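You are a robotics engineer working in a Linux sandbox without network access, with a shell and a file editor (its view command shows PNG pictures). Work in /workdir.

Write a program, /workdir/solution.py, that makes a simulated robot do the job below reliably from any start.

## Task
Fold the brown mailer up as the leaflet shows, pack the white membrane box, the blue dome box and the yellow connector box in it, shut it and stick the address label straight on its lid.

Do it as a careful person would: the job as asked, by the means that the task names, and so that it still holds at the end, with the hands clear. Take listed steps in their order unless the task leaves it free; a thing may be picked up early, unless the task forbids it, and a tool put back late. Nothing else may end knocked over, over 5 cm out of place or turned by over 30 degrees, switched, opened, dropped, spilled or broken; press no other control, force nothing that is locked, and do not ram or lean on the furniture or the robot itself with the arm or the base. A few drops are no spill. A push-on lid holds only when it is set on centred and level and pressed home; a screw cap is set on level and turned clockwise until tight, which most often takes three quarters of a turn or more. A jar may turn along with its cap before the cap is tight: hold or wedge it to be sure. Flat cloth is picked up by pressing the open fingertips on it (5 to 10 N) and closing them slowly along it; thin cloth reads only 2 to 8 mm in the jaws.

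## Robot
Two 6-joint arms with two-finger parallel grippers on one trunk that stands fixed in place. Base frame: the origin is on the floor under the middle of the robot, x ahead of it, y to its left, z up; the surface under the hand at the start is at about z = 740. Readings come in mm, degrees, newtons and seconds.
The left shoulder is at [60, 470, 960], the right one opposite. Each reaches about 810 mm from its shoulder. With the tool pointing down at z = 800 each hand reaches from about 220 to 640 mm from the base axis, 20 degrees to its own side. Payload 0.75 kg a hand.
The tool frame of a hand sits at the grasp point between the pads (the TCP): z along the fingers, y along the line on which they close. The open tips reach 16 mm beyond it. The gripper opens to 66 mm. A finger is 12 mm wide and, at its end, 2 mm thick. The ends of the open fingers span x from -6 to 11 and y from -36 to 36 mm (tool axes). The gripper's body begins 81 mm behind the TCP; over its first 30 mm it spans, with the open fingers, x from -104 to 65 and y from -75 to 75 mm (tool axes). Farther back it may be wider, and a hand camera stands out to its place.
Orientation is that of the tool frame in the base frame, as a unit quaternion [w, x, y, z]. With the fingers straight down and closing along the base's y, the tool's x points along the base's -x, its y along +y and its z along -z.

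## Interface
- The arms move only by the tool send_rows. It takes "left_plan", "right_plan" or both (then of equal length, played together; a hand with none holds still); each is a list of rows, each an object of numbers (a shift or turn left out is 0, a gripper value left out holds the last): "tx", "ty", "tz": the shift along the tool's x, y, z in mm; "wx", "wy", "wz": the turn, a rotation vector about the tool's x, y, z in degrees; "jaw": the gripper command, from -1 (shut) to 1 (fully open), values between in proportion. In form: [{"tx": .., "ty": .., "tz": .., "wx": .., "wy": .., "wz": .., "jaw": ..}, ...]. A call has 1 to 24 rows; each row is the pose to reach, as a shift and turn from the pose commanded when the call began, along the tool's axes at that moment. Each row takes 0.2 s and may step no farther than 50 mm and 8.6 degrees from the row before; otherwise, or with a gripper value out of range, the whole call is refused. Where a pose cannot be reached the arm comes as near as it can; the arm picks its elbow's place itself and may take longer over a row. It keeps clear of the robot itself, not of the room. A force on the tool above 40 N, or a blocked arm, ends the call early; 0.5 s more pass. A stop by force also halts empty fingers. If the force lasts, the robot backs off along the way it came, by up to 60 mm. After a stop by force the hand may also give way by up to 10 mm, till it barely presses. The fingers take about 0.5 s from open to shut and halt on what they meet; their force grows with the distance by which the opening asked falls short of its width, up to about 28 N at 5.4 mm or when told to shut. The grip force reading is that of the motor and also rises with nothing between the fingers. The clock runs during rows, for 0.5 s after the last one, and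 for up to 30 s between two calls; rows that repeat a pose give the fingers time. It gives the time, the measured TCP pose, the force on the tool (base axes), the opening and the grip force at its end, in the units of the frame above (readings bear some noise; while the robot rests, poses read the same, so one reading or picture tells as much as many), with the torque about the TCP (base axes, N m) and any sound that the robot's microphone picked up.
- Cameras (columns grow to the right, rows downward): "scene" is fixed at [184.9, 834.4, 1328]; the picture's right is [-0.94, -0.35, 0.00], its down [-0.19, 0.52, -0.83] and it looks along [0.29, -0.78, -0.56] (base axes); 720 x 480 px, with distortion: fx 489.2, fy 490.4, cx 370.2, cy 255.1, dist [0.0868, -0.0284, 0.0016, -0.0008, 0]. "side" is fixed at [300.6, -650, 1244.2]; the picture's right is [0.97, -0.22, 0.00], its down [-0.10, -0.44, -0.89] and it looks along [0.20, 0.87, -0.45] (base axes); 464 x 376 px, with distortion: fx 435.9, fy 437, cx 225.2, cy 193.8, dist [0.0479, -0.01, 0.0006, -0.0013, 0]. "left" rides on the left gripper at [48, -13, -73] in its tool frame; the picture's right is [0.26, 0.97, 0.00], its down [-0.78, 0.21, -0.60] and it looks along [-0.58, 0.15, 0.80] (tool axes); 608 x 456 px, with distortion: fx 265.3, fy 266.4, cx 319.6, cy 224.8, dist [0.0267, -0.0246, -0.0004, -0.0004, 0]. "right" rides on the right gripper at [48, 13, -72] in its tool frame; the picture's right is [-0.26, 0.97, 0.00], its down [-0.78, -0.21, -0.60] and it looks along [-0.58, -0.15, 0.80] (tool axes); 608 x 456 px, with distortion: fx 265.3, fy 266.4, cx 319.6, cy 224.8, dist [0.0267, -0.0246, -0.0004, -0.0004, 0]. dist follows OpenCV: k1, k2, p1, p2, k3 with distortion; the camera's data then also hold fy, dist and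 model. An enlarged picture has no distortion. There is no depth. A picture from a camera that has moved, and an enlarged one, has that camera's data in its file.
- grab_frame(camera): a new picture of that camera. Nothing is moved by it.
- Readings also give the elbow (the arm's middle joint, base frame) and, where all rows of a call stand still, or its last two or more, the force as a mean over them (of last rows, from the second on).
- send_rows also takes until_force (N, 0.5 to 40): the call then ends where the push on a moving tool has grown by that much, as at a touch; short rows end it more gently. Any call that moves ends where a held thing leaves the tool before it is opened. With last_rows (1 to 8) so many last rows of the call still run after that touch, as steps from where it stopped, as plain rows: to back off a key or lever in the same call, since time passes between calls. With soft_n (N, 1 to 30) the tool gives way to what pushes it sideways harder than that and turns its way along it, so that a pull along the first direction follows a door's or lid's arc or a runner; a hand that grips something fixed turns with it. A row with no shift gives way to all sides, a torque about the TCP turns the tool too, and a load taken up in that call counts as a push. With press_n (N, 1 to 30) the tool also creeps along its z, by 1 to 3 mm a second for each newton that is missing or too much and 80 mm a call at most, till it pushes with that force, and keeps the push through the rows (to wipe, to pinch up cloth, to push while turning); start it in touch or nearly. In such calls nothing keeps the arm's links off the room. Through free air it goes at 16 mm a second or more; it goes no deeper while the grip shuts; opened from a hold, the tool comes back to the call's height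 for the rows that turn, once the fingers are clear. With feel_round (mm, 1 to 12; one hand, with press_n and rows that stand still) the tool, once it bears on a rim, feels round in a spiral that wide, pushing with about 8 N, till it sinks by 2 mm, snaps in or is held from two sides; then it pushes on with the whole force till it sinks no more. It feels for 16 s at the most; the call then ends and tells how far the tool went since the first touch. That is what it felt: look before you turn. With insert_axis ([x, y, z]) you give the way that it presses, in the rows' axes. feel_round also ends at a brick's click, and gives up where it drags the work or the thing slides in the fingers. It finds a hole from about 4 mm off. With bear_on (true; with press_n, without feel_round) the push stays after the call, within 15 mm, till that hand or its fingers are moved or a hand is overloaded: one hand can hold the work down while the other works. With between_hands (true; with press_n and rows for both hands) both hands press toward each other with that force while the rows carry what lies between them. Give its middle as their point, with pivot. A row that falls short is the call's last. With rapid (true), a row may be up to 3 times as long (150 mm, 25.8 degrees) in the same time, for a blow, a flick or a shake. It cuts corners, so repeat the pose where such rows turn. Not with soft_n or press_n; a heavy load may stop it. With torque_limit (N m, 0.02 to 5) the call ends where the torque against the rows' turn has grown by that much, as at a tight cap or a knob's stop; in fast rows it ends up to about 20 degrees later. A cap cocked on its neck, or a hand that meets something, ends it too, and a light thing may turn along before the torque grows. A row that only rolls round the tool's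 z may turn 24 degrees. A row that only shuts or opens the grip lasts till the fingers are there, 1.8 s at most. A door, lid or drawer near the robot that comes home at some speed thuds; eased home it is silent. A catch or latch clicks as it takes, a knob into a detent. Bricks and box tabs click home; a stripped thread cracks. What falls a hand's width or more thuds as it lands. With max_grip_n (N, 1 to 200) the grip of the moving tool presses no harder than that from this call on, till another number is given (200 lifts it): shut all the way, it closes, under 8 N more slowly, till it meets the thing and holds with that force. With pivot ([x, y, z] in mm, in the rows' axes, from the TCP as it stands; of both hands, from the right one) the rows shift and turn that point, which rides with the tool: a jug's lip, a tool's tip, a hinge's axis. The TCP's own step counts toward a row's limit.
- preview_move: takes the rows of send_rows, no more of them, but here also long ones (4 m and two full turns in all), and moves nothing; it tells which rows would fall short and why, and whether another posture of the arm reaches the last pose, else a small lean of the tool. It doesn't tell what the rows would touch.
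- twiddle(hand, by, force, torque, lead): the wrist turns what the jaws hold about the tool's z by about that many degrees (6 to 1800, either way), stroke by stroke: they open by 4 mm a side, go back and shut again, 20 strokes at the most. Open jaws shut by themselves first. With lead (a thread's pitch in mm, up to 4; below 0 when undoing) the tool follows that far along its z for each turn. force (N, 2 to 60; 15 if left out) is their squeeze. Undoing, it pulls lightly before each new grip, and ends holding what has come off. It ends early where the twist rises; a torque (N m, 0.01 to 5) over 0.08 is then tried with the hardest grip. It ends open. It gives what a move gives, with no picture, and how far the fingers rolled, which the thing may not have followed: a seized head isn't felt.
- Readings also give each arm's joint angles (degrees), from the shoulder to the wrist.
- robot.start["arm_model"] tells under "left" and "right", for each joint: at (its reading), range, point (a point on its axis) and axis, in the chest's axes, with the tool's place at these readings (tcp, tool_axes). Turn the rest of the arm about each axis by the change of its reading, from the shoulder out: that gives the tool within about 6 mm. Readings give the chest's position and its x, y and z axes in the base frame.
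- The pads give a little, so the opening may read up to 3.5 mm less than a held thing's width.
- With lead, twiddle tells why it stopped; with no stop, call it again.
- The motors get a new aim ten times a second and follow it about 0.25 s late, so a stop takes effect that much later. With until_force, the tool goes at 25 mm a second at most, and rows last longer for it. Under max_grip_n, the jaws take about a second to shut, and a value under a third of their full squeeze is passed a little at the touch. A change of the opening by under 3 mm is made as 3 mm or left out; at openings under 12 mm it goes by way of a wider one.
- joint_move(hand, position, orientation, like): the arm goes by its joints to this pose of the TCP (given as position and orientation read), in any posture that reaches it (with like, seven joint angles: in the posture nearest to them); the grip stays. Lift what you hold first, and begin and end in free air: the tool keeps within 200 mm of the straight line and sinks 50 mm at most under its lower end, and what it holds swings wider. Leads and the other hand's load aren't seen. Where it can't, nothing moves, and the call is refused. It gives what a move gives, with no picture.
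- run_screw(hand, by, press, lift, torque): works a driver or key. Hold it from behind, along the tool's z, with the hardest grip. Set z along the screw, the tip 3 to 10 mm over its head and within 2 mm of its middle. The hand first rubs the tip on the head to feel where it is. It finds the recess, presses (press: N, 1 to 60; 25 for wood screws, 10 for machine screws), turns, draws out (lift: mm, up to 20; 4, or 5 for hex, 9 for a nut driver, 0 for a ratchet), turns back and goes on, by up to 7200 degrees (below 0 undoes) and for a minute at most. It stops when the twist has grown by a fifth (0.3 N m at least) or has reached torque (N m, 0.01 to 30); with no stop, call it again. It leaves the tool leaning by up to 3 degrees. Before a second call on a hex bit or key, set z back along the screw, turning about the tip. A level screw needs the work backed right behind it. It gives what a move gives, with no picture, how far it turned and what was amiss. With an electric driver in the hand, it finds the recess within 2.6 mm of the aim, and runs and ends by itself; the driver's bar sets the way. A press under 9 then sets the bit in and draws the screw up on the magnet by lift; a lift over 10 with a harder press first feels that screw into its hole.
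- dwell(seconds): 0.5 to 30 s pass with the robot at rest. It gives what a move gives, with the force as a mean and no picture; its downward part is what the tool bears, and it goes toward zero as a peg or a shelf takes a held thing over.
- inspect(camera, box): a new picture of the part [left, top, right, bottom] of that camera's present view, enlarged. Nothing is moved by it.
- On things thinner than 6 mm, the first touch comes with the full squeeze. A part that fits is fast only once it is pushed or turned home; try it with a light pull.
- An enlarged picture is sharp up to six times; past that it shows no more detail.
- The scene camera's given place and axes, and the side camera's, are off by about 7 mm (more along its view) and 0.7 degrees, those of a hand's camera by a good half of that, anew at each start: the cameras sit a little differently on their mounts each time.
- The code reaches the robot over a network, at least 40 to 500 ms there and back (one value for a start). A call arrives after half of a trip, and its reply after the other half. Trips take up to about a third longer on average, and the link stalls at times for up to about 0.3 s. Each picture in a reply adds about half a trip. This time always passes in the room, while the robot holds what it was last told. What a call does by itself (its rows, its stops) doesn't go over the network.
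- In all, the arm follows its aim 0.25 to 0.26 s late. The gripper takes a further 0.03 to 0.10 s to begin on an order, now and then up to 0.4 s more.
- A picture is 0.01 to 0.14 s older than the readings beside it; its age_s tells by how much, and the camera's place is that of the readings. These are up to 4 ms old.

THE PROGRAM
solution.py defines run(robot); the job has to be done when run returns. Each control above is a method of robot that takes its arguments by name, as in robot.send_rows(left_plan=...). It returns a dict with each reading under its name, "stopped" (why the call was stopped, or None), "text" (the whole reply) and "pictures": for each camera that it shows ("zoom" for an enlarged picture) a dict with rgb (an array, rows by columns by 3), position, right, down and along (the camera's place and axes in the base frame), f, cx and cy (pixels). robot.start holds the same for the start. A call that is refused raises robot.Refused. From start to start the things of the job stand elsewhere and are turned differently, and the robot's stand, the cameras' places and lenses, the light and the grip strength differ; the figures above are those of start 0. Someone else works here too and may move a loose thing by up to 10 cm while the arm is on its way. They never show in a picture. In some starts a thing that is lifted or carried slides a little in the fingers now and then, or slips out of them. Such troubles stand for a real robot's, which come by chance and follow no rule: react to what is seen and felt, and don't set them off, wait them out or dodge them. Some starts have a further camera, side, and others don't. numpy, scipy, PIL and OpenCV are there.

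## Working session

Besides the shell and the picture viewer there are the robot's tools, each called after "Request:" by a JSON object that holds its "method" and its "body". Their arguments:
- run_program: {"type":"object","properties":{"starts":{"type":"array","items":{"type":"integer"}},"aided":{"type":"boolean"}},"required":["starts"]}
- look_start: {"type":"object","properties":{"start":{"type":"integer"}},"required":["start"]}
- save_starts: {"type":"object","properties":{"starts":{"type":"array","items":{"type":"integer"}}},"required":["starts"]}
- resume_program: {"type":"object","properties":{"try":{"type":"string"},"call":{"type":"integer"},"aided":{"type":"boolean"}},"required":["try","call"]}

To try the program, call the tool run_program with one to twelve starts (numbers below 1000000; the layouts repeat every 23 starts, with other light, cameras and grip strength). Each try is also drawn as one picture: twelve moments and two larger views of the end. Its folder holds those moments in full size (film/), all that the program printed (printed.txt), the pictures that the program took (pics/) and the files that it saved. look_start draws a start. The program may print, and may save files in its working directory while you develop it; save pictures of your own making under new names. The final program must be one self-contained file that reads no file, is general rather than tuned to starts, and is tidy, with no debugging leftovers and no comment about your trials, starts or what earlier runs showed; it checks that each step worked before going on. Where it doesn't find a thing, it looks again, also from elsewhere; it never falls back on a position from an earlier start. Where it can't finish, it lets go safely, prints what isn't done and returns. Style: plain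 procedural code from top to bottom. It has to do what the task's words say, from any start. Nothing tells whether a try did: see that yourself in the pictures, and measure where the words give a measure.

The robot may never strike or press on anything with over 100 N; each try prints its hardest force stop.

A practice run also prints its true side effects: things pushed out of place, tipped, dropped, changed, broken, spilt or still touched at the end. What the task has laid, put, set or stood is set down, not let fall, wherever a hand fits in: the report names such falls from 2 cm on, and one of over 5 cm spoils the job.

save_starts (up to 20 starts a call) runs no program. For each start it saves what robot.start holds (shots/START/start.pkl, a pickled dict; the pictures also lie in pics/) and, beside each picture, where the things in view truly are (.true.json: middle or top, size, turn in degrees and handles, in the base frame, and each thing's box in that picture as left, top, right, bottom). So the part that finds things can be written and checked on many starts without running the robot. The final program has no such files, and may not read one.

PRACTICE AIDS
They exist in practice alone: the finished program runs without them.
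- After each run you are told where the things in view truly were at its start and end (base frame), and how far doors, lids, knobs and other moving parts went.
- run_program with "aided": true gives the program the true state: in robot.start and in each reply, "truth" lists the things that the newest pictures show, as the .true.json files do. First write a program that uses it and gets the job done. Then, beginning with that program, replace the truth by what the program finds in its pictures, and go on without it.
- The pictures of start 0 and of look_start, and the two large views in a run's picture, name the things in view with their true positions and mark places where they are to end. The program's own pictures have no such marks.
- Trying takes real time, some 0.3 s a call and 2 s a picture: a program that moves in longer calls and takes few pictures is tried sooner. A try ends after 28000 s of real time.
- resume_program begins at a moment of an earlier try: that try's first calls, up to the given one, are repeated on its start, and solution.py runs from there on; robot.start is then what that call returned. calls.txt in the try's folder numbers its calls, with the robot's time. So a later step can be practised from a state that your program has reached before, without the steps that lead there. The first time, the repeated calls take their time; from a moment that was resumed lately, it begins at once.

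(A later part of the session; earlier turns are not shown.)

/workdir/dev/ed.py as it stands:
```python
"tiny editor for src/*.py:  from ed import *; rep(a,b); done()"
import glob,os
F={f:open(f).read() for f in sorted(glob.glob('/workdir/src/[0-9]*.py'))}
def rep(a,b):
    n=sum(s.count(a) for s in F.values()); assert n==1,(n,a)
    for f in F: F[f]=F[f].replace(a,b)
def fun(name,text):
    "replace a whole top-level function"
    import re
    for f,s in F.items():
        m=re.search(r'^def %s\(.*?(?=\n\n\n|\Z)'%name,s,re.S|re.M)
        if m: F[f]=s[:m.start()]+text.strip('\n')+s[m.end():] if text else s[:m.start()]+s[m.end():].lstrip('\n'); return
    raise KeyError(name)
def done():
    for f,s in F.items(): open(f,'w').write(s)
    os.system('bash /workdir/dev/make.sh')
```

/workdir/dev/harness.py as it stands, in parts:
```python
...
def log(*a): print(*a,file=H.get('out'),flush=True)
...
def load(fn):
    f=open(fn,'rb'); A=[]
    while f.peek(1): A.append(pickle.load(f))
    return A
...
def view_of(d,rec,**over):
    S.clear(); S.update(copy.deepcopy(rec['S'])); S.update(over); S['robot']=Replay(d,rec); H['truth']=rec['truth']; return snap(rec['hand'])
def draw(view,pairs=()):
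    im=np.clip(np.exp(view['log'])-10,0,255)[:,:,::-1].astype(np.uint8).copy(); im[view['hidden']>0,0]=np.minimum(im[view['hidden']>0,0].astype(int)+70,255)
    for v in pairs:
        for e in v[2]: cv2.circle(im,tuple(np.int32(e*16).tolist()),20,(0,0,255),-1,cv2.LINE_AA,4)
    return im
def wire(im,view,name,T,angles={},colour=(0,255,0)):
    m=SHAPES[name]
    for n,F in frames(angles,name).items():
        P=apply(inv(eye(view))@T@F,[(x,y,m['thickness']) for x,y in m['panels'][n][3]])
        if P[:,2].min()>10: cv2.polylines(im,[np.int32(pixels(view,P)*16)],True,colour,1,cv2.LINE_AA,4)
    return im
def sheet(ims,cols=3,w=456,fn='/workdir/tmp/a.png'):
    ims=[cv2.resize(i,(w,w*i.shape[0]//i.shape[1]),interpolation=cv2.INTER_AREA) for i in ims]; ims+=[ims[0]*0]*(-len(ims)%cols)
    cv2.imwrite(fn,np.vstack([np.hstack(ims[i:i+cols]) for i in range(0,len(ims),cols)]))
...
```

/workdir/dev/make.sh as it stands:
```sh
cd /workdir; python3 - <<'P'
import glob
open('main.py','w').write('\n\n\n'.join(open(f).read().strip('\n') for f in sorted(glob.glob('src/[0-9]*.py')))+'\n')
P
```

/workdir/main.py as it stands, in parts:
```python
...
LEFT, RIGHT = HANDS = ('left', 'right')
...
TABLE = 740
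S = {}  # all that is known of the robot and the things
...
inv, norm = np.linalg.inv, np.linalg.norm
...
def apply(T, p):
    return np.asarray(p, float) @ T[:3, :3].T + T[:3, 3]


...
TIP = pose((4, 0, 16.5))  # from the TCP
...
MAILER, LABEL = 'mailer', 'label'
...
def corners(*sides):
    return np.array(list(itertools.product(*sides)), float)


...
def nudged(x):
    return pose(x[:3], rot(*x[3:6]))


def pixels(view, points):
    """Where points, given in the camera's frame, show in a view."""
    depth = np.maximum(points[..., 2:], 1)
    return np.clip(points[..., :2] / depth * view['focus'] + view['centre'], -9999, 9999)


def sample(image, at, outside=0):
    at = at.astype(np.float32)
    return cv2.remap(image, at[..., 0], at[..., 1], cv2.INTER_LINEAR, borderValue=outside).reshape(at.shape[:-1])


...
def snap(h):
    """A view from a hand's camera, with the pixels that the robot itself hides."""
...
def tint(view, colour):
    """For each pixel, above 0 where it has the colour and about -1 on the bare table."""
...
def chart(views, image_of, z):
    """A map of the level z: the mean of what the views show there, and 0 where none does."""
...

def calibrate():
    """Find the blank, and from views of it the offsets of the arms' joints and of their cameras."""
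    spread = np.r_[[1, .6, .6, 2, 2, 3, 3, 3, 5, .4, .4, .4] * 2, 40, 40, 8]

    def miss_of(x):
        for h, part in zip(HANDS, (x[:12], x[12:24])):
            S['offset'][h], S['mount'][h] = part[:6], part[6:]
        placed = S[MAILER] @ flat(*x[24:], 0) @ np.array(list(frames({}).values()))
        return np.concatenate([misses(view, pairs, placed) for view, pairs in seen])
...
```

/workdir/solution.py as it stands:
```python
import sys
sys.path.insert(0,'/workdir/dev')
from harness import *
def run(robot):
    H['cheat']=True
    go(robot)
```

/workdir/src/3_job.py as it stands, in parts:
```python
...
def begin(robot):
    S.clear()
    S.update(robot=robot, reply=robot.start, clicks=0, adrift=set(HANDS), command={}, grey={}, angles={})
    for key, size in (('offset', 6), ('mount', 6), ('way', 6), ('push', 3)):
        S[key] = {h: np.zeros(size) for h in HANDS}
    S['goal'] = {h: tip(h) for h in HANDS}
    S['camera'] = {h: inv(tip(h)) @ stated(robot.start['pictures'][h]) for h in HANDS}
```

Request:
{"method": "run_program", "body": {"starts": [12,8,17,5], "aided": true}}

```text
start 12: the program ran to its end; ended at 127 s after 135 calls; force stops 0; side effects: none; picture: runs/100_start12/film.png
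truly, at the start (base frame, mm): brown mailer middle [395.0, 18.0, 741.0], turned -88.0 degrees; white membrane box middle [310.0, 208.0, 748.0], turned -102.0 degrees; brown mailer inside top [399.0, 18.0, 743.0], turned -88.0 degrees; blue dome box middle [494.0, 276.0, 748.0], turned -14.0 degrees; yellow connector box middle [623.0, 177.0, 748.0], turned -95.0 degrees; address label middle [299.0, -358.0, 815.0], turned -80.0 degrees; brown mailer right front ear middle [328.0, -95.0, 741.0], turned to -0.0 degrees (shut 90.0, open 0.0); brown mailer right outer wall middle [400.0, -100.0, 741.0], turned to -0.0 degrees (shut 90.0, open 0.0); brown mailer right wall top middle [401.0, -128.0, 741.0], turned to 0.0 degrees (shut 90.0, open 0.0); brown mailer right inner wall middle [402.0, -155.0, 741.0], turned to 0.0 degrees (shut 90.0, open 0.0); brown mailer front wall middle [322.0, 15.0, 741.0], turned to 0.0 degrees (shut 90.0, open 0.0); brown mailer right back ear middle [471.0, -90.0, 741.0], turned to 0.0 degrees (shut 90.0, open 0.0); brown mailer back wall middle [468.0, 21.0, 741.0], turned to -0.0 degrees (shut 90.0, open 0.0); brown mailer left inner wall middle [388.0, 191.0, 741.0], turned to 0.0 degrees (shut 90.0, open 0.0); brown mailer left wall top middle [389.0, 164.0, 741.0], turned to 0.0 degrees (shut 90.0, open 0.0); brown mailer right lid wing middle [544.0, -76.0, 741.0], turned to 0.0 degrees (shut 90.0, open 0.0)
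truly, at the end (base frame, mm): brown mailer middle [395.0, 18.0, 741.0], turned -88.0 degrees; white membrane box middle [597.0, 377.0, 748.0], turned 0.0 degrees; brown mailer inside top [399.0, 18.0, 743.0], turned -88.0 degrees; blue dome box middle [499.0, 569.0, 768.0], turned 1.0 degrees; yellow connector box middle [623.0, 177.0, 748.0], turned -95.0 degrees; address label middle [299.0, -358.0, 815.0], turned -80.0 degrees; label feeder middle [359.0, -348.0, 777.0], turned -80.0 degrees; brown mailer left inner wall middle [388.0, 191.0, 741.0], turned to 0.0 degrees (shut 90.0, open 0.0); brown mailer left front ear middle [319.0, 126.0, 741.0], turned to -0.0 degrees (shut 90.0, open 0.0); brown mailer left wall top middle [389.0, 164.0, 741.0], turned to 0.0 degrees (shut 90.0, open 0.0); brown mailer left outer wall middle [390.0, 136.0, 741.0], turned to -0.0 degrees (shut 90.0, open 0.0); brown mailer right inner wall middle [402.0, -155.0, 741.0], turned to 0.0 degrees (shut 90.0, open 0.0); brown mailer right front ear middle [328.0, -95.0, 741.0], turned to -0.0 degrees (shut 90.0, open 0.0); brown mailer right wall top middle [401.0, -128.0, 741.0], turned to 0.0 degrees (shut 90.0, open 0.0); brown mailer right outer wall middle [400.0, -100.0, 741.0], turned to -0.0 degrees (shut 90.0, open 0.0); brown mailer left back ear middle [462.0, 131.0, 741.0], turned to 0.0 degrees (shut 90.0, open 0.0)
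truly, parts that move: brown mailer right front ear turns from 90 (shut) to 0 (open) degrees: -0 at the start, -0 to -0 on the way, -0 at the end; brown mailer right outer wall turns from 90 (shut) to 0 (open) degrees: -0 at the start, -0 to -0 on the way, -0 at the end; brown mailer right wall top turns from 90 (shut) to 0 (open) degrees: 0 at the start, 0 to 0 on the way, 0 at the end; brown mailer right inner wall turns from 90 (shut) to 0 (open) degrees: 0 at the start, 0 to 0 on the way, 0 at the end; brown mailer front wall turns from 90 (shut) to 0 (open) degrees: 0 at the start, 0 to 0 on the way, 0 at the end; brown mailer right back ear turns from 90 (shut) to 0 (open) degrees: 0 at the start, 0 to 0 on the way, 0 at the end; brown mailer back wall turns from 90 (shut) to 0 (open) degrees: -0 at the start, -0 to -0 on the way, -0 at the end; brown mailer left inner wall turns from 90 (shut) to 0 (open) degrees: 0 at the start, 0 to 0 on the way, 0 at the end

start 8: the program ran to its end; ended at 221 s after 180 calls; force stops 1, the hardest at 40 N; side effects: none; picture: runs/100_start8/film.png
truly, at the start (base frame, mm): brown mailer middle [360.0, 105.0, 741.0], turned -113.0 degrees; white membrane box middle [523.0, 272.0, 748.0], turned 93.0 degrees; brown mailer inside top [364.0, 103.0, 743.0], turned -113.0 degrees; blue dome box middle [382.0, 392.0, 748.0], turned 98.0 degrees; yellow connector box middle [231.0, 252.0, 748.0], turned -128.0 degrees; address label middle [423.0, -205.0, 815.0], turned -67.0 degrees; brown mailer right wall top middle [304.0, -30.0, 741.0], turned to 0.0 degrees (shut 90.0, open 0.0); brown mailer right inner wall middle [294.0, -55.0, 741.0], turned to 0.0 degrees (shut 90.0, open 0.0);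 brown mailer right outer wall middle [315.0, -4.0, 741.0], turned to -0.0 degrees (shut 90.0, open 0.0); brown mailer right front ear middle [252.0, 30.0, 741.0], turned to -0.0 degrees (shut 90.0, open 0.0); brown mailer right back ear middle [384.0, -25.0, 741.0], turned to 0.0 degrees (shut 90.0, open 0.0); brown mailer front wall middle [293.0, 133.0, 741.0], turned to 0.0 degrees (shut 90.0, open 0.0); brown mailer right lid wing middle [456.0, -43.0, 741.0], turned to 0.0 degrees (shut 90.0, open 0.0); brown mailer back wall middle [428.0, 76.0, 741.0], turned to -0.0 degrees (shut 90.0, open 0.0); brown mailer left front ear middle [337.0, 234.0, 741.0], turned to -0.0 degrees (shut 90.0, open 0.0); label feeder middle [480.0, -181.0, 777.0], turned -67.0 degrees
truly, at the end (base frame, mm): brown mailer middle [347.0, 209.0, 742.0], turned -90.0 degrees; white membrane box middle [587.0, 381.0, 748.0], turned -179.0 degrees; brown mailer inside top [351.0, 209.0, 743.0], turned -90.0 degrees; blue dome box middle [518.0, 443.0, 748.0], turned -179.0 degrees; yellow connector box middle [593.0, 457.0, 748.0], turned 1.0 degrees; address label middle [423.0, -205.0, 815.0], turned -67.0 degrees; brown mailer front wall middle [277.0, 209.0, 753.0], turned to 28.8 degrees (shut 90.0, open 0.0); brown mailer left front ear middle [278.0, 320.0, 753.0], turned to 0.2 degrees (shut 90.0, open 0.0); brown mailer left outer wall middle [347.0, 327.0, 742.0], turned to 1.1 degrees (shut 90.0, open 0.0); brown mailer left wall top middle [347.0, 355.0, 743.0], turned to 0.9 degrees (shut 90.0, open 0.0); brown mailer back wall middle [420.0, 209.0, 742.0], turned to 0.1 degrees (shut 90.0, open 0.0); brown mailer right front ear middle [278.0, 99.0, 753.0], turned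 to 0.2 degrees (shut 90.0, open 0.0); brown mailer left inner wall middle [346.0, 374.0, 760.0], turned to 45.9 degrees (shut 90.0, open 0.0); brown mailer left back ear middle [418.0, 320.0, 742.0], turned to 1.3 degrees (shut 90.0, open 0.0); brown mailer right outer wall middle [347.0, 91.0, 742.0], turned to 0.8 degrees (shut 90.0, open 0.0); brown mailer right wall top middle [347.0, 64.0, 742.0], turned to 0.8 degrees (shut 90.0, open 0.0)
truly, parts that move: brown mailer right wall top turns from 90 (shut) to 0 (open) degrees: 0 at the start, 0 to 10.2 on the way, 0.8 at the end; brown mailer right inner wall turns from 90 (shut) to 0 (open) degrees: 0 at the start, 0 to 102.3 on the way, 50.5 at the end; brown mailer right outer wall turns from 90 (shut) to 0 (open) degrees: -0 at the start, -0.2 to 0.8 on the way, 0.8 at the end; brown mailer right front ear turns from 90 (shut) to 0 (open) degrees: -0 at the start, -0 to 0.2 on the way, 0.2 at the end; brown mailer right back ear turns from 90 (shut) to 0 (open) degrees: 0 at the start, 0 to 0.6 on the way, 0.6 at the end; brown mailer front wall turns from 90 (shut) to 0 (open) degrees: 0 at the start, 0 to 63.4 on the way, 28.8 at the end; brown mailer right lid wing turns from 90 (shut) to 0 (open) degrees: 0 at the start, 0 to 0.2 on the way, 0.2 at the end; brown mailer back wall turns from 90 (shut) to 0 (open) degrees: -0 at the start, -0.8 to 0.1 on the way, 0.1 at the end

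start 17: the program ran to its end; ended at 384 s after 223 calls; force stops 1, the hardest at 40 N; side effects: none; picture: runs/100_start17/film.png
truly, at the start (base frame, mm): brown mailer middle [436.0, 117.0, 741.0], turned 69.0 degrees; white membrane box middle [462.0, 342.0, 748.0], turned -164.0 degrees; brown mailer inside top [433.0, 118.0, 743.0], turned 69.0 degrees; blue dome box middle [291.0, 375.0, 748.0], turned -80.0 degrees; yellow connector box middle [291.0, -107.0, 748.0], turned -51.0 degrees; address label middle [431.0, -264.0, 815.0], turned -127.0 degrees; brown mailer left inner wall middle [373.0, -44.0, 741.0], turned to 0.0 degrees (shut 90.0, open 0.0); brown mailer right back ear middle [410.0, 246.0, 741.0], turned to 0.0 degrees (shut 90.0, open 0.0); brown mailer right inner wall middle [499.0, 278.0, 741.0], turned to 0.0 degrees (shut 90.0, open 0.0); brown mailer right wall top middle [490.0, 252.0, 741.0], turned to 0.0 degrees (shut 90.0, open 0.0); brown mailer left wall top middle [383.0, -19.0, 741.0], turned to 0.0 degrees (shut 90.0, open 0.0); brown mailer right outer wall middle [479.0, 226.0, 741.0], turned to -0.0 degrees (shut 90.0, open 0.0); brown mailer right lid wing middle [337.0, 262.0, 741.0], turned to 0.0 degrees (shut 90.0, open 0.0); brown mailer left outer wall middle [393.0, 7.0, 741.0], turned to -0.0 degrees (shut 90.0, open 0.0); brown mailer left back ear middle [329.0, 40.0, 741.0], turned to 0.0 degrees (shut 90.0, open 0.0); brown mailer left front ear middle [463.0, -13.0, 741.0], turned to -0.0 degrees (shut 90.0, open 0.0)
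truly, at the end (base frame, mm): brown mailer middle [357.0, 177.0, 742.0], turned -90.0 degrees; white membrane box middle [540.0, 423.0, 757.0], turned 180.0 degrees; brown mailer inside top [361.0, 177.0, 743.0], turned -90.0 degrees; blue dome box middle [607.0, 407.0, 748.0], turned 0.0 degrees; yellow connector box middle [593.0, 346.0, 748.0], turned 0.0 degrees; address label middle [431.0, -264.0, 815.0], turned -127.0 degrees; brown mailer front wall middle [288.0, 177.0, 755.0], turned to 34.2 degrees (shut 90.0, open 0.0); brown mailer left front ear middle [290.0, 288.0, 755.0], turned to 0.2 degrees (shut 90.0, open 0.0); brown mailer left outer wall middle [357.0, 295.0, 742.0], turned to 1.0 degrees (shut 90.0, open 0.0); brown mailer back wall middle [430.0, 177.0, 742.0], turned to 0.0 degrees (shut 90.0, open 0.0); brown mailer right front ear middle [289.0, 66.0, 755.0], turned to 0.4 degrees (shut 90.0, open 0.0); brown mailer left wall top middle [357.0, 323.0, 743.0], turned to 0.8 degrees (shut 90.0, open 0.0); brown mailer left inner wall middle [358.0, 341.0, 761.0], turned to 47.3 degrees (shut 90.0, open 0.0); brown mailer right outer wall middle [357.0, 59.0, 742.0], turned to 0.7 degrees (shut 90.0, open 0.0); brown mailer left back ear middle [429.0, 287.0, 742.0], turned to 0.5 degrees (shut 90.0, open 0.0); brown mailer right wall top middle [357.0, 31.0, 742.0], turned to 0.5 degrees (shut 90.0, open 0.0)
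truly, parts that move: brown mailer left inner wall turns from 90 (shut) to 0 (open) degrees: 0 at the start, 0 to 94.5 on the way, 47.3 at the end; brown mailer right back ear turns from 90 (shut) to 0 (open) degrees: 0 at the start, 0 to 0.4 on the way, 0.4 at the end; brown mailer right inner wall turns from 90 (shut) to 0 (open) degrees: 0 at the start, -0.1 to 96.2 on the way, 47.2 at the end; brown mailer right wall top turns from 90 (shut) to 0 (open) degrees: 0 at the start, -0.1 to 8.5 on the way, 0.5 at the end; brown mailer left wall top turns from 90 (shut) to 0 (open) degrees: 0 at the start, -0.1 to 6.8 on the way, 0.8 at the end; brown mailer right outer wall turns from 90 (shut) to 0 (open) degrees: -0 at the start, -0.2 to 2.6 on the way, 0.7 at the end; brown mailer right lid wing turns from 90 (shut) to 0 (open) degrees: 0 at the start, 0 to 1.1 on the way, 1 at the end; brown mailer left outer wall turns from 90 (shut) to 0 (open) degrees: -0 at the start, -0.2 to 1.1 on the way, 1 at the end

start 5: the program ran to its end; ended at 58 s after 49 calls; force stops 0; side effects: none; picture: runs/100_start5/film.png
truly, at the start (base frame, mm): brown mailer middle [359.0, 18.0, 741.0], turned -29.0 degrees; white membrane box middle [436.0, 323.0, 748.0], turned -113.0 degrees; brown mailer inside top [360.0, 22.0, 743.0], turned -29.0 degrees; blue dome box middle [332.0, 265.0, 748.0], turned -175.0 degrees; yellow connector box middle [590.0, 255.0, 748.0], turned -39.0 degrees; address label middle [427.0, -260.0, 815.0], turned -81.0 degrees; brown mailer front wall middle [323.0, -45.0, 741.0], turned to 0.0 degrees (shut 90.0, open 0.0); brown mailer left front ear middle [227.0, 9.0, 741.0], turned to -0.0 degrees (shut 90.0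, open 0.0); brown mailer left outer wall middle [255.0, 76.0, 741.0], turned to -0.0 degrees (shut 90.0, open 0.0); brown mailer left lid wing middle [342.0, 193.0, 741.0], turned to 0.0 degrees (shut 90.0, open 0.0); brown mailer left wall top middle [231.0, 89.0, 741.0], turned to -0.0 degrees (shut 90.0, open 0.0); brown mailer right front ear middle [421.0, -98.0, 741.0], turned to -0.0 degrees (shut 90.0, open 0.0); brown mailer left inner wall middle [207.0, 102.0, 741.0], turned to 0.0 degrees (shut 90.0, open 0.0); brown mailer back wall middle [394.0, 82.0, 741.0], turned to -0.0 degrees (shut 90.0, open 0.0); brown mailer tuck flap middle [462.0, 204.0, 741.0], turned to -0.0 degrees (shut 90.0, open 0.0); brown mailer lid middle [429.0, 145.0, 741.0], turned to -0.0 degrees (shut 90.0, open 0.0)
truly, at the end (base frame, mm): brown mailer middle [359.0, 18.0, 741.0], turned -29.0 degrees; white membrane box middle [436.0, 323.0, 748.0], turned -113.0 degrees; brown mailer inside top [360.0, 22.0, 743.0], turned -29.0 degrees; blue dome box middle [332.0, 265.0, 748.0], turned -175.0 degrees; yellow connector box middle [590.0, 255.0, 748.0], turned -39.0 degrees; address label middle [427.0, -260.0, 815.0], turned -81.0 degrees; brown mailer lid middle [429.0, 145.0, 741.0], turned to -0.0 degrees (shut 90.0, open 0.0); brown mailer tuck flap middle [462.0, 204.0, 741.0], turned to -0.0 degrees (shut 90.0, open 0.0); brown mailer right lid wing middle [516.0, 97.0, 741.0], turned to 0.0 degrees (shut 90.0, open 0.0); brown mailer back wall middle [394.0, 82.0, 741.0], turned to -0.0 degrees (shut 90.0, open 0.0); label feeder middle [487.0, -250.0, 777.0], turned -81.0 degrees; tissue box middle [610.0, -670.0, 1067.0], turned -87.0 degrees; brown mailer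 right back ear middle [490.0, 27.0, 741.0], turned to 0.0 degrees (shut 90.0, open 0.0); brown mailer left lid wing middle [342.0, 193.0, 741.0], turned to 0.0 degrees (shut 90.0, open 0.0); brown mailer left back ear middle [297.0, 135.0, 741.0], turned to 0.0 degrees (shut 90.0, open 0.0); brown mailer right outer wall middle [462.0, -39.0, 741.0], turned to -0.0 degrees (shut 90.0, open 0.0)
truly, parts that move: brown mailer front wall turns from 90 (shut) to 0 (open) degrees: 0 at the start, 0 to 0 on the way, 0 at the end; brown mailer left front ear turns from 90 (shut) to 0 (open) degrees: -0 at the start, -0 to -0 on the way, -0 at the end; brown mailer left outer wall turns from 90 (shut) to 0 (open) degrees: -0 at the start, -0 to -0 on the way, -0 at the end; brown mailer left lid wing turns from 90 (shut) to 0 (open) degrees: 0 at the start, 0 to 0 on the way, 0 at the end; brown mailer left wall top turns from 90 (shut) to 0 (open) degrees: -0 at the start, -0 to -0 on the way, -0 at the end; brown mailer right front ear turns from 90 (shut) to 0 (open) degrees: -0 at the start, -0 to -0 on the way, -0 at the end; brown mailer left inner wall turns from 90 (shut) to 0 (open) degrees: 0 at the start, 0 to 0 on the way, 0 at the end; brown mailer back wall turns from 90 (shut) to 0 (open) degrees: -0 at the start, -0 to -0 on the way, -0 at the end
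```

```bash
cd /workdir; for d in $(ls -d runs/*/ | tail -4); do echo "## $d"; cut -c1-200 $d/out.txt | tail -70; done
```

```text
## runs/100_start12/
== find the things #0 0s cpu 0
#56 take_stock:845 label LOST 0.88 0.49/48 301,205,78 1.8,562.9,-21.8
#68 :643 label LOST 0.87 0.49/48 301,204,78 1.7,562.4,-21.8
#80 :643 label ok 0.86 0.99/96 303,-358,100 4.0,-0.1,-0.5
#80 take_stock:845 blue box ok 0.83 1.00/214 496,275,167 2.3,-0.5,0.7
#80 take_stock:845 yellow box ok 0.80 0.99/136 625,176,85 2.1,-0.5,-0.3
#80 take_stock:845 white box ok 0.91 0.99/124 313,207,78 3.2,-1.3,0.1
== make room #80 71s cpu 5
#83 approach:763 white box ok 0.77 0.99/103 312,207,78 2.2,-1.3,-0.2
#90 park:836 white box ok 0.82 0.99/113 599,375,0 1.9,-1.6,0.4
#92 approach:763 blue box ok 0.89 0.99/78 496,275,167 2.0,-1.2,0.6
#99 park:836 blue box LOST 0.56 0.23/18 512,566,1 13.5,-2.7,-0.5
#111 :643 blue box LOST 0.54 0.48/59 507,582,8 8.1,12.8,7.5
#123 :643 blue box LOST 0.55 0.42/55 509,579,11 10.0,10.3,10.2
#135 :643 blue box LOST 0.52 0.43/61 511,575,-178 11.6,5.9,1.5
FAIL Trouble('the blue box is nowhere to be seen') clear_table:864 park:837 find:644
end #135 127s cpu 7
## runs/100_start17/
== find the things #0 0s cpu 0
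#56 take_stock:845 label ok 0.87 0.93/269 433,-264,53 1.7,-0.3,0.5
#56 take_stock:845 blue box ok 0.87 0.99/78 290,376,101 -1.2,1.0,0.9
#56 take_stock:845 yellow box ok 0.66 0.92/72 292,-108,130 0.6,-0.9,0.7
#56 take_stock:845 white box ok 0.87 0.82/306 462,345,17 -0.2,2.9,0.6
== make room #56 78s cpu 4
#59 approach:763 blue box ok 0.85 0.99/78 290,376,101 -1.4,1.2,0.6
#66 park:836 blue box ok 0.86 0.99/78 604,409,1 0.4,2.1,0.6
#68 approach:763 white box ok 0.76 0.99/116 462,344,17 0.1,2.4,0.5
#75 park:836 white box ok 0.85 0.54/67 540,427,3 -0.4,3.7,2.8
#77 approach:763 yellow box ok 0.88 0.99/68 292,-108,129 0.8,-1.2,-0.1
#85 approach:763 yellow box ok 0.87 0.99/68 304,-14,130 -0.4,0.1,0.5
#92 park:836 yellow box ok 0.82 0.99/68 594,349,-0 0.6,2.5,-0.1
== lay the blank ready #92 141s cpu 5
#95 centre:944 LOOK 0.90/110 was -3.6,-5.9,0.0 is 0.2,1.9,0.5
#104 centre:944 LOOK 0.96/102 was -4.3,2.0,-0.5 is -0.1,2.4,0.2
#108 prise:897 LOOK 0.94/238 was -0.1,2.4,0.2 is -0.2,1.8,0.0 ri=-0+0
#118 prise:897 LOOK 0.94/238 was 2.8,8.8,-1.0 is -0.3,0.9,-0.1 ri=24+0
#128 prise:897 LOOK 0.95/234 was 0.7,0.9,-0.1 is -0.1,0.9,-0.1 ri=47-1
#138 lay_ready:972 LOOK 0.96/217 was 5.8,1.1,0.0 is 0.2,0.1,0.0 ri=47+1
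#141 prise:897 LOOK 0.96/255 was 0.2,0.1,0.0 is 1.3,3.0,0.1 tuck=0-0
#151 prise:897 LOOK 0.96/255 was 0.0,5.0,0.0 is 0.9,3.5,0.3 tuck=18-1
#161 prise:897 LOOK 0.96/257 was 1.0,15.0,0.0 is 0.9,3.0,0.2 tuck=30-2
#171 prise:897 LOOK 0.96/262 was 1.0,12.0,1.0 is 0.4,1.7,0.9 tuck=39-2
#181 lay_ready:972 LOOK 0.97/270 was 6.0,0.0,0.0 is -0.2,-0.8,0.2 tuck=48-3
== raise its edges #181 299s cpu 8
#184 prise:897 LOOK 0.98/277 was -0.2,-0.8,0.2 is -0.2,2.1,0.1 li=-0-2
#194 prise:897 LOOK 0.95/248 was -2.2,15.1,0.1 is -0.5,2.3,0.2 li=24-2
#204 prise:897 LOOK 0.96/267 was -1.5,4.3,0.2 is 0.0,3.1,0.4 li=48+2
#207 prise:897 LOOK 0.98/289 was 0.0,0.0,0.0 is -0.7,0.3,0.4 front=0-2
#217 prise:897 LOOK 0.98/285 was -8.7,1.3,0.4 is -0.6,-0.8,0.0 front=22-1 li=48+6
#223 raise_edges:979>prise:911 l-30,-62,25 e0,-6,-7 w58/0 F-1,2,11 stopped: stopped in row 3 (left hand): the force on the tool passed its limit at 40 N (the readings are from  stopped in row 3 (left 
FAIL Trouble('stopped in row 3 (left hand): the force on the tool passed its limit at 40 N (the readings are from after the stop); the commanded pose is now the measured one') raise_edges:979 prise:91
end #223 384s cpu 10
## runs/100_start5/
== find the things #0 0s cpu 0
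#49 take_stock:843>survey:577 l36,167,315 e-21,10,-5 w66/0 left hand out of reach, approached as far as the arm can: row 6 (row 6: the arm is stretched; short by 10.0 mm and 0.0 degrees)
FAIL Trouble('left hand out of reach, approached as far as the arm can') take_stock:843 survey:577 swing:265 move:255 step:250 play:236
end #49 58s cpu 3
## runs/100_start8/
== find the things #0 0s cpu 0
#56 take_stock:845 label ok 0.86 0.92/245 428,-209,112 5.2,-3.5,-0.7
#56 take_stock:845 blue box ok 0.78 0.75/166 391,391,97 8.7,-1.2,-0.7
#56 take_stock:845 yellow box ok 0.76 0.98/58 239,251,52 8.3,-1.5,-0.4
#56 take_stock:845 white box ok 0.85 0.74/233 534,268,93 10.8,-4.3,-0.3
== make room #56 54s cpu 4
#59 approach:763 yellow box ok 0.84 0.99/68 239,249,51 8.0,-2.5,-0.7
#67 approach:763 yellow box ok 0.87 0.93/64 305,272,52 7.6,-4.4,-0.6
#74 park:836 yellow box ok 0.82 0.99/68 602,455,0 9.3,-1.5,-0.7
#76 approach:763 blue box ok 0.87 0.99/78 391,390,97 9.4,-2.4,-0.8
#83 park:836 blue box ok 0.86 0.99/78 526,441,0 8.5,-1.7,-0.9
#85 approach:763 white box ok 0.81 0.99/121 532,268,93 8.9,-4.3,-0.1
#92 park:836 white box ok 0.80 0.99/124 595,379,0 8.2,-1.7,-0.7
== lay the blank ready #92 101s cpu 5
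#95 centre:944 LOOK 0.99/128 was 8.2,-3.2,-0.3 is 8.0,-3.2,-0.3
#104 centre:944 LOOK 0.99/117 was -0.1,18.5,0.0 is 8.2,-1.6,-1.1
#108 prise:897 LOOK 0.99/288 was 0.0,0.0,0.0 is 8.5,-0.7,-0.7 li=-0+0
#118 prise:897 LOOK 0.99/284 was 1.0,4.0,-1.0 is 8.5,-1.0,-0.9 li=23+1
#128 prise:897 LOOK 0.99/280 was 1.0,-1.0,0.0 is 8.4,-1.0,-0.3 li=47+1
#138 lay_ready:972 LOOK 0.98/259 was 0.0,3.0,-1.0 is 8.0,-1.6,-0.2 li=47+2
== raise its edges #138 157s cpu 7
#141 prise:897 LOOK 1.00/215 was 0.0,0.0,0.0 is 8.7,-4.4,-0.5 ri=0+2
#151 prise:897 LOOK 1.00/206 was -3.0,-12.0,3.0 is 8.9,-3.6,-0.2 ri=26+1
#161 prise:897 LOOK 0.99/203 was 1.0,-5.0,0.0 is 9.2,-3.4,-0.5 ri=50+1
#164 prise:897 LOOK 0.99/309 was 0.0,0.0,0.0 is 8.5,-2.8,-0.6 front=0-0 li=46+7
#174 prise:897 LOST 0.15/40 was 5.0,-1.0,-1.0 is 5.0,-1.0,-1.0 front=19-19
#180 raise_edges:979>prise:911 l-29,-58,24 e1,-2,-8 w58/0 F0,1,10 stopped: stopped in row 3 (left hand): the force on the tool passed its limit at 40 N (the readings are from  stopped in row 3 (left h
FAIL Trouble('stopped in row 3 (left hand): the force on the tool passed its limit at 40 N (the readings are from after the stop); the commanded pose is now the measured one') raise_edges:979 prise:91
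end #180 221s cpu 10
```

```bash
cd /workdir; for s in 17 8; do grep -E "prise:(907|908|911) " runs/100_start$s/full.txt | cut -d' ' -f1,4-12 | cut -c1-80 | paste - - - | cut -c1-230; done; cat > tmp/t.py <<'P'
import sys; sys.path.insert(0,'/workdir/dev')
from harness import *
ims=[]
for s in (12,8,17):
    d=f'/workdir/runs/100_start{s}'; R=load(d+'/views.pkl'); E=load(d+'/states.pkl')[1]['S']
    print(s,E['reply']['chest position'],*[np.round(E[k][h],2).tolist() for k in ('offset','mount') for h in HANDS])
    V=[view_of(d,r) for r in R if 44<r['n']<=56]
    ims.append(np.uint8(np.clip(np.dstack([np.exp(chart(V,lambda v:v['log'][...,k].copy(),TABLE)) for k in (2,1,0)]),0,255)))
    ims.append(np.uint8(np.dstack([np.clip(chart(V,lambda v:tint(v,'grey'),TABLE)*120+128,0,255)]*3))); ims[-1][E['bare']==0,2]=255
sheet(ims,6,250)
P
python3 tmp/t.py
```

```text
#112 l168,-23,2 e1,-3,-0 w61/10 F5,-2,18 422,143,742,70,0	#114 l157,-19,30 e1,1,-2 w66/0 418,133,742,71,0 ri=24	#122 l164,-22,4 e-3,-2,0 w55/10 F2,-2,18 
#124 l159,-19,30 e3,1,-2 w66/0 417,133,742,71,0 ri=47 rt=1	#145 l-25,209,1 e0,1,-1 w56/15 F1,1,18 374,159,742,-5,0	#147 l-25,198,33 e0,1,1 w66/0 373,152,742,-5,0
#155 l-25,214,3 e0,5,-0 w40/16 F-0,3,20 374,153,742,-5,0	#157 l-26,199,33 e-1,2,1 w66/0 372,137,742,-5,0 tuck=30	#165 l-25,212,3 e0,3,-0 w34/16 F0,3,20 372,138,742,-5,0
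#167 l-24,200,32 e1,2,-0 w66/0 371,125,742,-6,0 tuck=39	#188 l-167,18,2 e0,-2,-1 w59/10 F-3,1,18 339,196,742,-90,0	#190 l-158,21,32 e-3,1,-0 w66/0 341,182,742,-90,0 li=24
#198 l-163,18,3 e4,-2,-0 w54/10 F-2,-2,19 341,183,742,-90,0	#200 l-158,20,33 e-3,-0,1 w66/0 342,180,742,-90,0 li=48 lid=0 lt=1	#211 l-31,-68,3 e-1,-1,1 w62/15 F-2,3,21 340,180,741,-90,0
#213 l-30,-58,32 e0,-2,-0 w66/0 350,179,742,-90,0	#221 l-32,-67,4 e-2,0,0 w51/15 F-2,1,22 349,178,741,-90,0 front=26	#223 l-30,-62,25 e0,-6,-7 w58/0 F-1,2,11 357,177,742,-90,0 front=34 stopped: sto
#223 e0,-6,-7 w58/0 F-1,2,11 stopped: stopped in row 3 (left	FAIL row 3 (left hand): the force on the tool	
#112 l-170,21,2 e-3,1,-1 w62/11 F3,0,17 349,153,742,-113,0	#114 l-158,19,32 e-2,-1,-0 w66/0 347,147,742,-112,0 li=23	#122 l-154,20,2 e13,-0,-1 w32/4 F-0,-5,17 348,151,742,-112,0 li=53 lt=12
#124 l-158,19,32 e-2,-1,0 w66/0 346,148,742,-112,0 li=47 lt=1	#145 l169,-19,2 e2,1,0 w64/11 F2,-4,19 345,191,742,-89,0	#147 l157,-21,31 e1,-1,-1 w66/0 348,204,742,-92,0 ri=26
#155 l165,-20,3 e-2,0,-0 w58/10 F-2,2,20 	#157 l156,-18,32 e1,2,-0 w66/0 347,209,742,-92,0 ri=50 rt=1	#168 l-31,-66,2 e-1,1,-0 w52/15 F1,0,18 345,209,741,-92,0
#170 l-30,-57,32 e0,-1,-0 w66/0 356,208,748,-91,0	#178 l-29,-63,3 e1,5,-1 w44/13 F5,-4,11 344,210,742,-90,0	#180 l-29,-58,24 e1,-2,-8 w58/0 F0,1,10 347,209,742,-90,0 front=29 stopped: stop
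#180 e1,-2,-8 w58/0 F0,1,10 stopped: stopped in row 3 (left	FAIL row 3 (left hand): the force on the tool	
12 [-0.0, -0.0, 959.9] [0.1, 0.48, -0.79, -0.21, 0.66, 3.42] [1.21, 0.42, -0.48, -2.35, -1.2, -2.84] [0.07, 1.27, 7.77, 0.24, 0.64, 0.4] [-1.38, 2.98, -7.02, -0.1, -0.0, -0.04]
8 [0.0, -0.2, 960.0] [-0.78, 0.07, -0.34, 2.86, -1.65, -5.17] [-0.81, 0.13, 0.1, 0.89, -1.08, -1.83] [0.04, 0.17, -4.54, -0.0, 0.02, 0.13] [-3.98, -1.75, 4.24, -0.16, -0.05, -0.0]
17 [0.1, 0.1, 959.9] [0.33, -0.19, 0.07, -1.46, 0.48, 1.67] [0.39, 0.39, -0.47, -0.75, 0.1, -2.66] [-0.59, -2.31, 2.84, 0.16, 0.22, 0.13] [0.47, -0.1, 6.77, 0.04, -0.02, -0.08]
```

View /workdir/tmp/a.png

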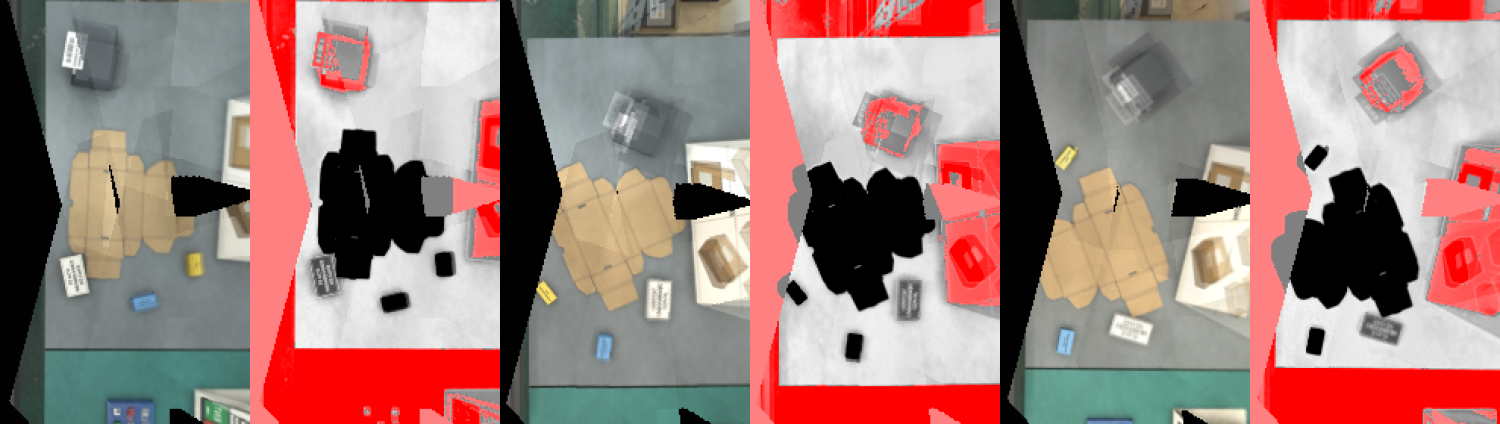

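```bash
cd /workdir; sed -n '/^#165/,/^#178/p' runs/100_start8/full.txt | cut -c1-150; cat > tmp/t.py <<'P'
import sys; sys.path.insert(0,'/workdir/dev')
from harness import *
ims=[]
d='/workdir/runs/100_start8'; R=load(d+'/views.pkl')
for r in R:
    if r['n'] in (163,173,174):
        v=view_of(d,r); ims.append(wire(draw(v),v,MAILER,S[MAILER],S['angles']))
for s in (8,17,12):
  d=f'/workdir/runs/100_start{s}'; R=load(d+'/views.pkl'); E=load(d+'/states.pkl')[1]['S']; t=[]
  for h in HANDS:
    V=[view_of(d,r,offset=E['offset'],mount=E['mount']) for r in R if r['n']<=44 and r['hand']==h]
    m=np.exp(np.median([v['log'] for v in V],0))-10; row=[]
    for sg in (-1,1):
        P=pixels(V[0],apply(inv(TIP@S['camera'][h]@nudged(S['mount'][h])),[(9,33*sg,16.5),(9,35*sg,16.5),(-1,35*sg,16.5),(-1,33*sg,16.5)]))
        x,y=np.int32(P[0]); im=cv2.resize(np.uint8(np.clip(m[y-12:y+26,x-25:x+25,::-1]*1.5,0,255)),(304,228),interpolation=cv2.INTER_CUBIC)
        cv2.polylines(im,[np.int32(((P-(x-25,y-12)+.5)*(304/50,6)-.5)*16)],True,(0,255,0),1,cv2.LINE_AA,4); row.append(im)
    t.append(np.hstack(row))
  ims.append(np.vstack(t))
  V=[view_of(d,r) for r in R if 44<r['n']<=56 and r['hand']==LEFT]
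  c=np.dstack([chart(V,lambda v:v['log'][...,k].copy(),TABLE) for k in range(3)])-S['grey'][LEFT]; r,g,b=np.median(c[-15,50:130],0); print(r-b,g-(r+b)/2,(r+g+b)/3)
sheet(ims,3,500)
P
python3 tmp/t.py
```

```text
#165 196 raise_edges:979>prise:904 l-31,-70,8 e-1,-1,-1 w66/0 
#166 197 raise_edges:979>prise:905 l-31,-70,1 e-1,-1,-1 w66/0 
#167 198 prise:906>stay:696 l-31,-70,1 e-1,-1,-1 w66/0 F-1,1,19 347,209,741,-92,0
#168 204 raise_edges:979>prise:907 l-31,-66,2 e-1,1,-0 w52/15 F1,0,18 345,209,741,-92,0
#169 206 raise_edges:979>prise:910 l-31,-58,18 e-1,-5,-6 w42/0 F-7,2,14 347,209,741,-91,0 front=19
#170 208 raise_edges:979>prise:911 l-30,-57,32 e0,-1,-0 w66/0 356,208,748,-91,0
#171 209 raise_edges:979>prise:913 l-29,-69,70 e1,-0,0 w66/0 343,209,841,-91,40
#172 210 raise_edges:979>prise:896 l-31,-69,70 e-1,-1,-0 w66/0 342,210,841,-91,41
#174 prise:897 LOST 0.15/40 was 5.0,-1.0,-1.0 is 5.0,-1.0,-1.0 front=19-19
#175 213 raise_edges:979>prise:904 l-31,-69,9 e-1,-1,-1 w66/0 343,212,772,-90,30 front=22
#176 214 raise_edges:979>prise:905 l-28,-68,3 e2,1,-0 w66/0 350,209,742,-90,1 front=20
#177 216 prise:906>stay:696 l-28,-67,2 e2,1,-1 w66/0 F3,-3,12 350,209,742,-90,0
#178 218 raise_edges:979>prise:907 l-29,-63,3 e1,5,-1 w44/13 F5,-4,11 344,210,742,-90,0
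-0.41940165 0.26812148 -0.22202754
-0.42448997 0.25936723 -0.13536938
-0.4299302 0.25505662 -0.31998372
```

View /workdir/tmp/a.png

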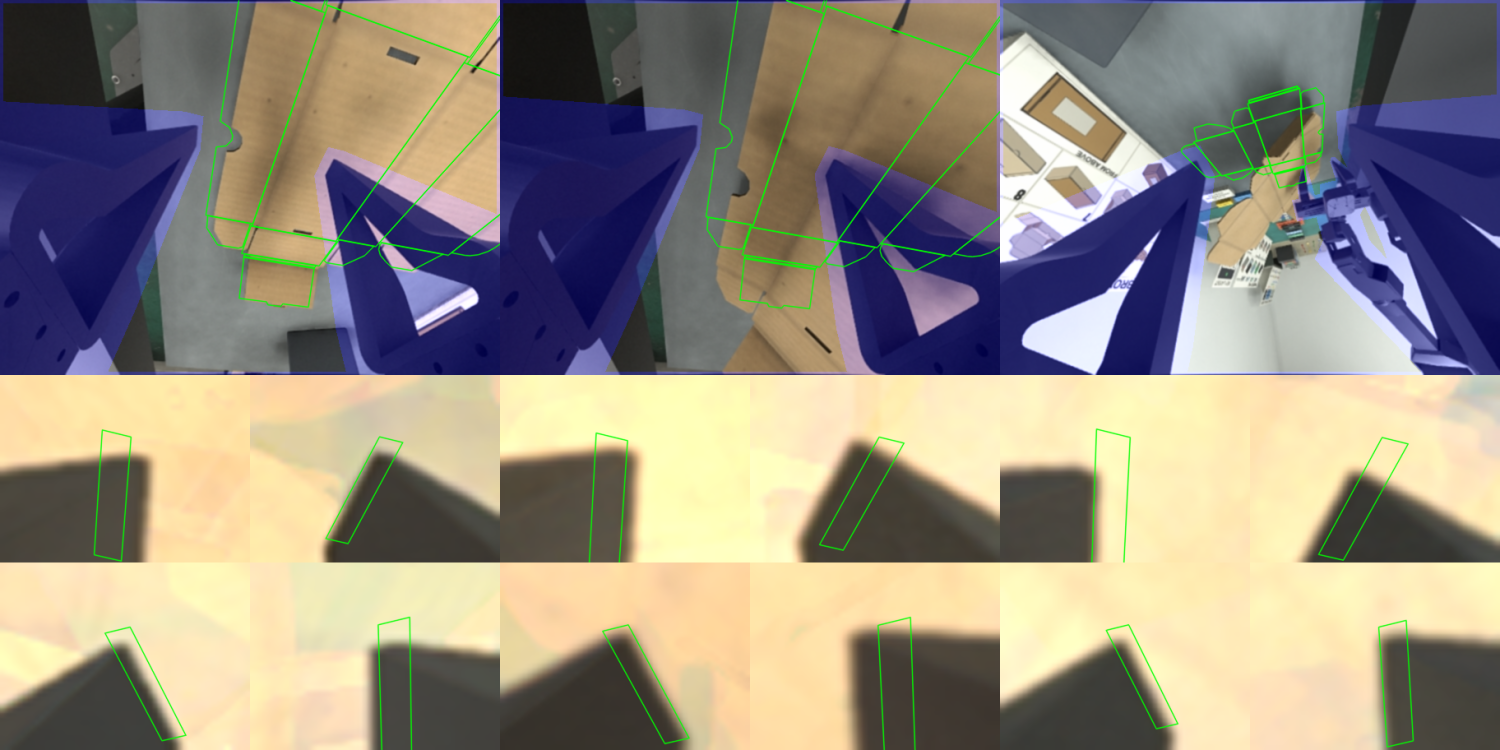

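```bash
cd /workdir; cd dev; python3 - <<'P'
from ed import *
rep('''def calibrate():''','''def finger_ends(h):
    """Where the near corners of the open fingers' ends should lie in the frame of the hand's camera."""
    return apply(inv(S['camera'][h] @ nudged(S['mount'][h])), corners((3.3,), (-33.3, 33.3), (0,)))


def finger_pixels(views):
    """Where those corners show in a hand's views: the fingers are all that is dark in every one."""
    h, found = views[0]['hand'], []
    light = np.exp(np.percentile([view['log'][..., 1] for view in views], 70, axis=0)).astype(np.float32)
    ends = pixels(views[0], finger_ends(h))
    roots = pixels(views[0], apply(inv(S['camera'][h]), corners((0,), (-37, 37), (-4,))))
    for end, root in zip(ends, roots):
        patch = end + np.stack(np.meshgrid(*[np.arange(-26, 26, .25)] * 2), -1)
        shade = sample(light, patch)
        dark = patch[shade < np.mean(np.percentile(shade, (3, 70)))]
        found.append(dark[np.argmax(dark @ (end - root))])
    return np.array(found)


def calibrate():''')
done()
P
cd ..; cat > tmp/t.py <<'P'
import sys; sys.path.insert(0,'/workdir/dev')
from harness import *
from scipy.optimize import least_squares
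class R:
    def __init__(s,r): s.start=r
    def grab_frame(s,camera): return s.start
D={h:[] for h in HANDS}; G={h:[] for h in HANDS}
for s in range(40):
    d=pickle.load(open(f'/workdir/shots/{s}/start.pkl','rb')); begin(R(d))
    for h in HANDS:
        v=snap(h); v['log']=np.minimum(v['log'],np.log(130)); P=finger_pixels([v])
        def f(x): S['mount'][h]=np.r_[x,0,0,0]; return (pixels(v,finger_ends(h))-P).ravel()
        r=least_squares(f,np.zeros(3))
        if abs(r.fun).max()<1.5: D[h].append((S['camera'][h]@nudged(np.r_[r.x,0,0,0]))[:3,3]); G[h].append(np.r_[S['camera'][h][:3,3],r.x])
for h in HANDS: print(h,len(D[h]),np.mean(D[h],0),np.std(D[h],0),np.mean(G[h],0),np.std(G[h],0))
for s in (8,17,12):
  d=f'/workdir/runs/100_start{s}'; Rr=load(d+'/views.pkl'); E=load(d+'/states.pkl')[1]['S']
  for h in HANDS:
    V=[view_of(d,r) for r in Rr if r['n']<=44 and r['hand']==h]; P=finger_pixels(V); Q=finger_pixels(V[3:]); S['mount']=E['mount']; print(s,h,(P-pixels(V[0],finger_ends(h))).ravel(),(P-Q).ravel())
P
python3 tmp/t.py
```

```text
left 21 [ 42.4 -13.6 -89.4] [2.9 2.7 4.3] [ 44.1 -12.7 -87.7  -1.3   2.1  -0.5] [0.8 0.8 0.2 3.0 2.8 4.3]
right 25 [ 42.8  11.9 -88.7] [3.0 2.4 4.3] [ 44.2  12.9 -89.2  -0.6   1.0   1.4] [0.7 0.8 0.3 2.4 2.5 4.6]
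8 left [ 4.6  0.7  0.4 -0.2] [0.0 0.0 0.0 0.0]
8 right [-2.0 -0.1 -2.2  0.4] [0.0 0.0 0.0 0.0]
17 left [ 2.8 -1.3 -4.0 -2.7] [ 0.0  0.0 -0.2  0.0]
17 right [-1.5 -2.3 -6.2 -2.7] [0.0 0.0 0.0 0.0]
12 left [-5.5  2.7 -4.8  3.2] [ 0.0  0.0 -0.2  0.2]
12 right [-2.3 -0.2 -0.7 -1.2] [-0.5 -0.2  0.0  0.0]
```

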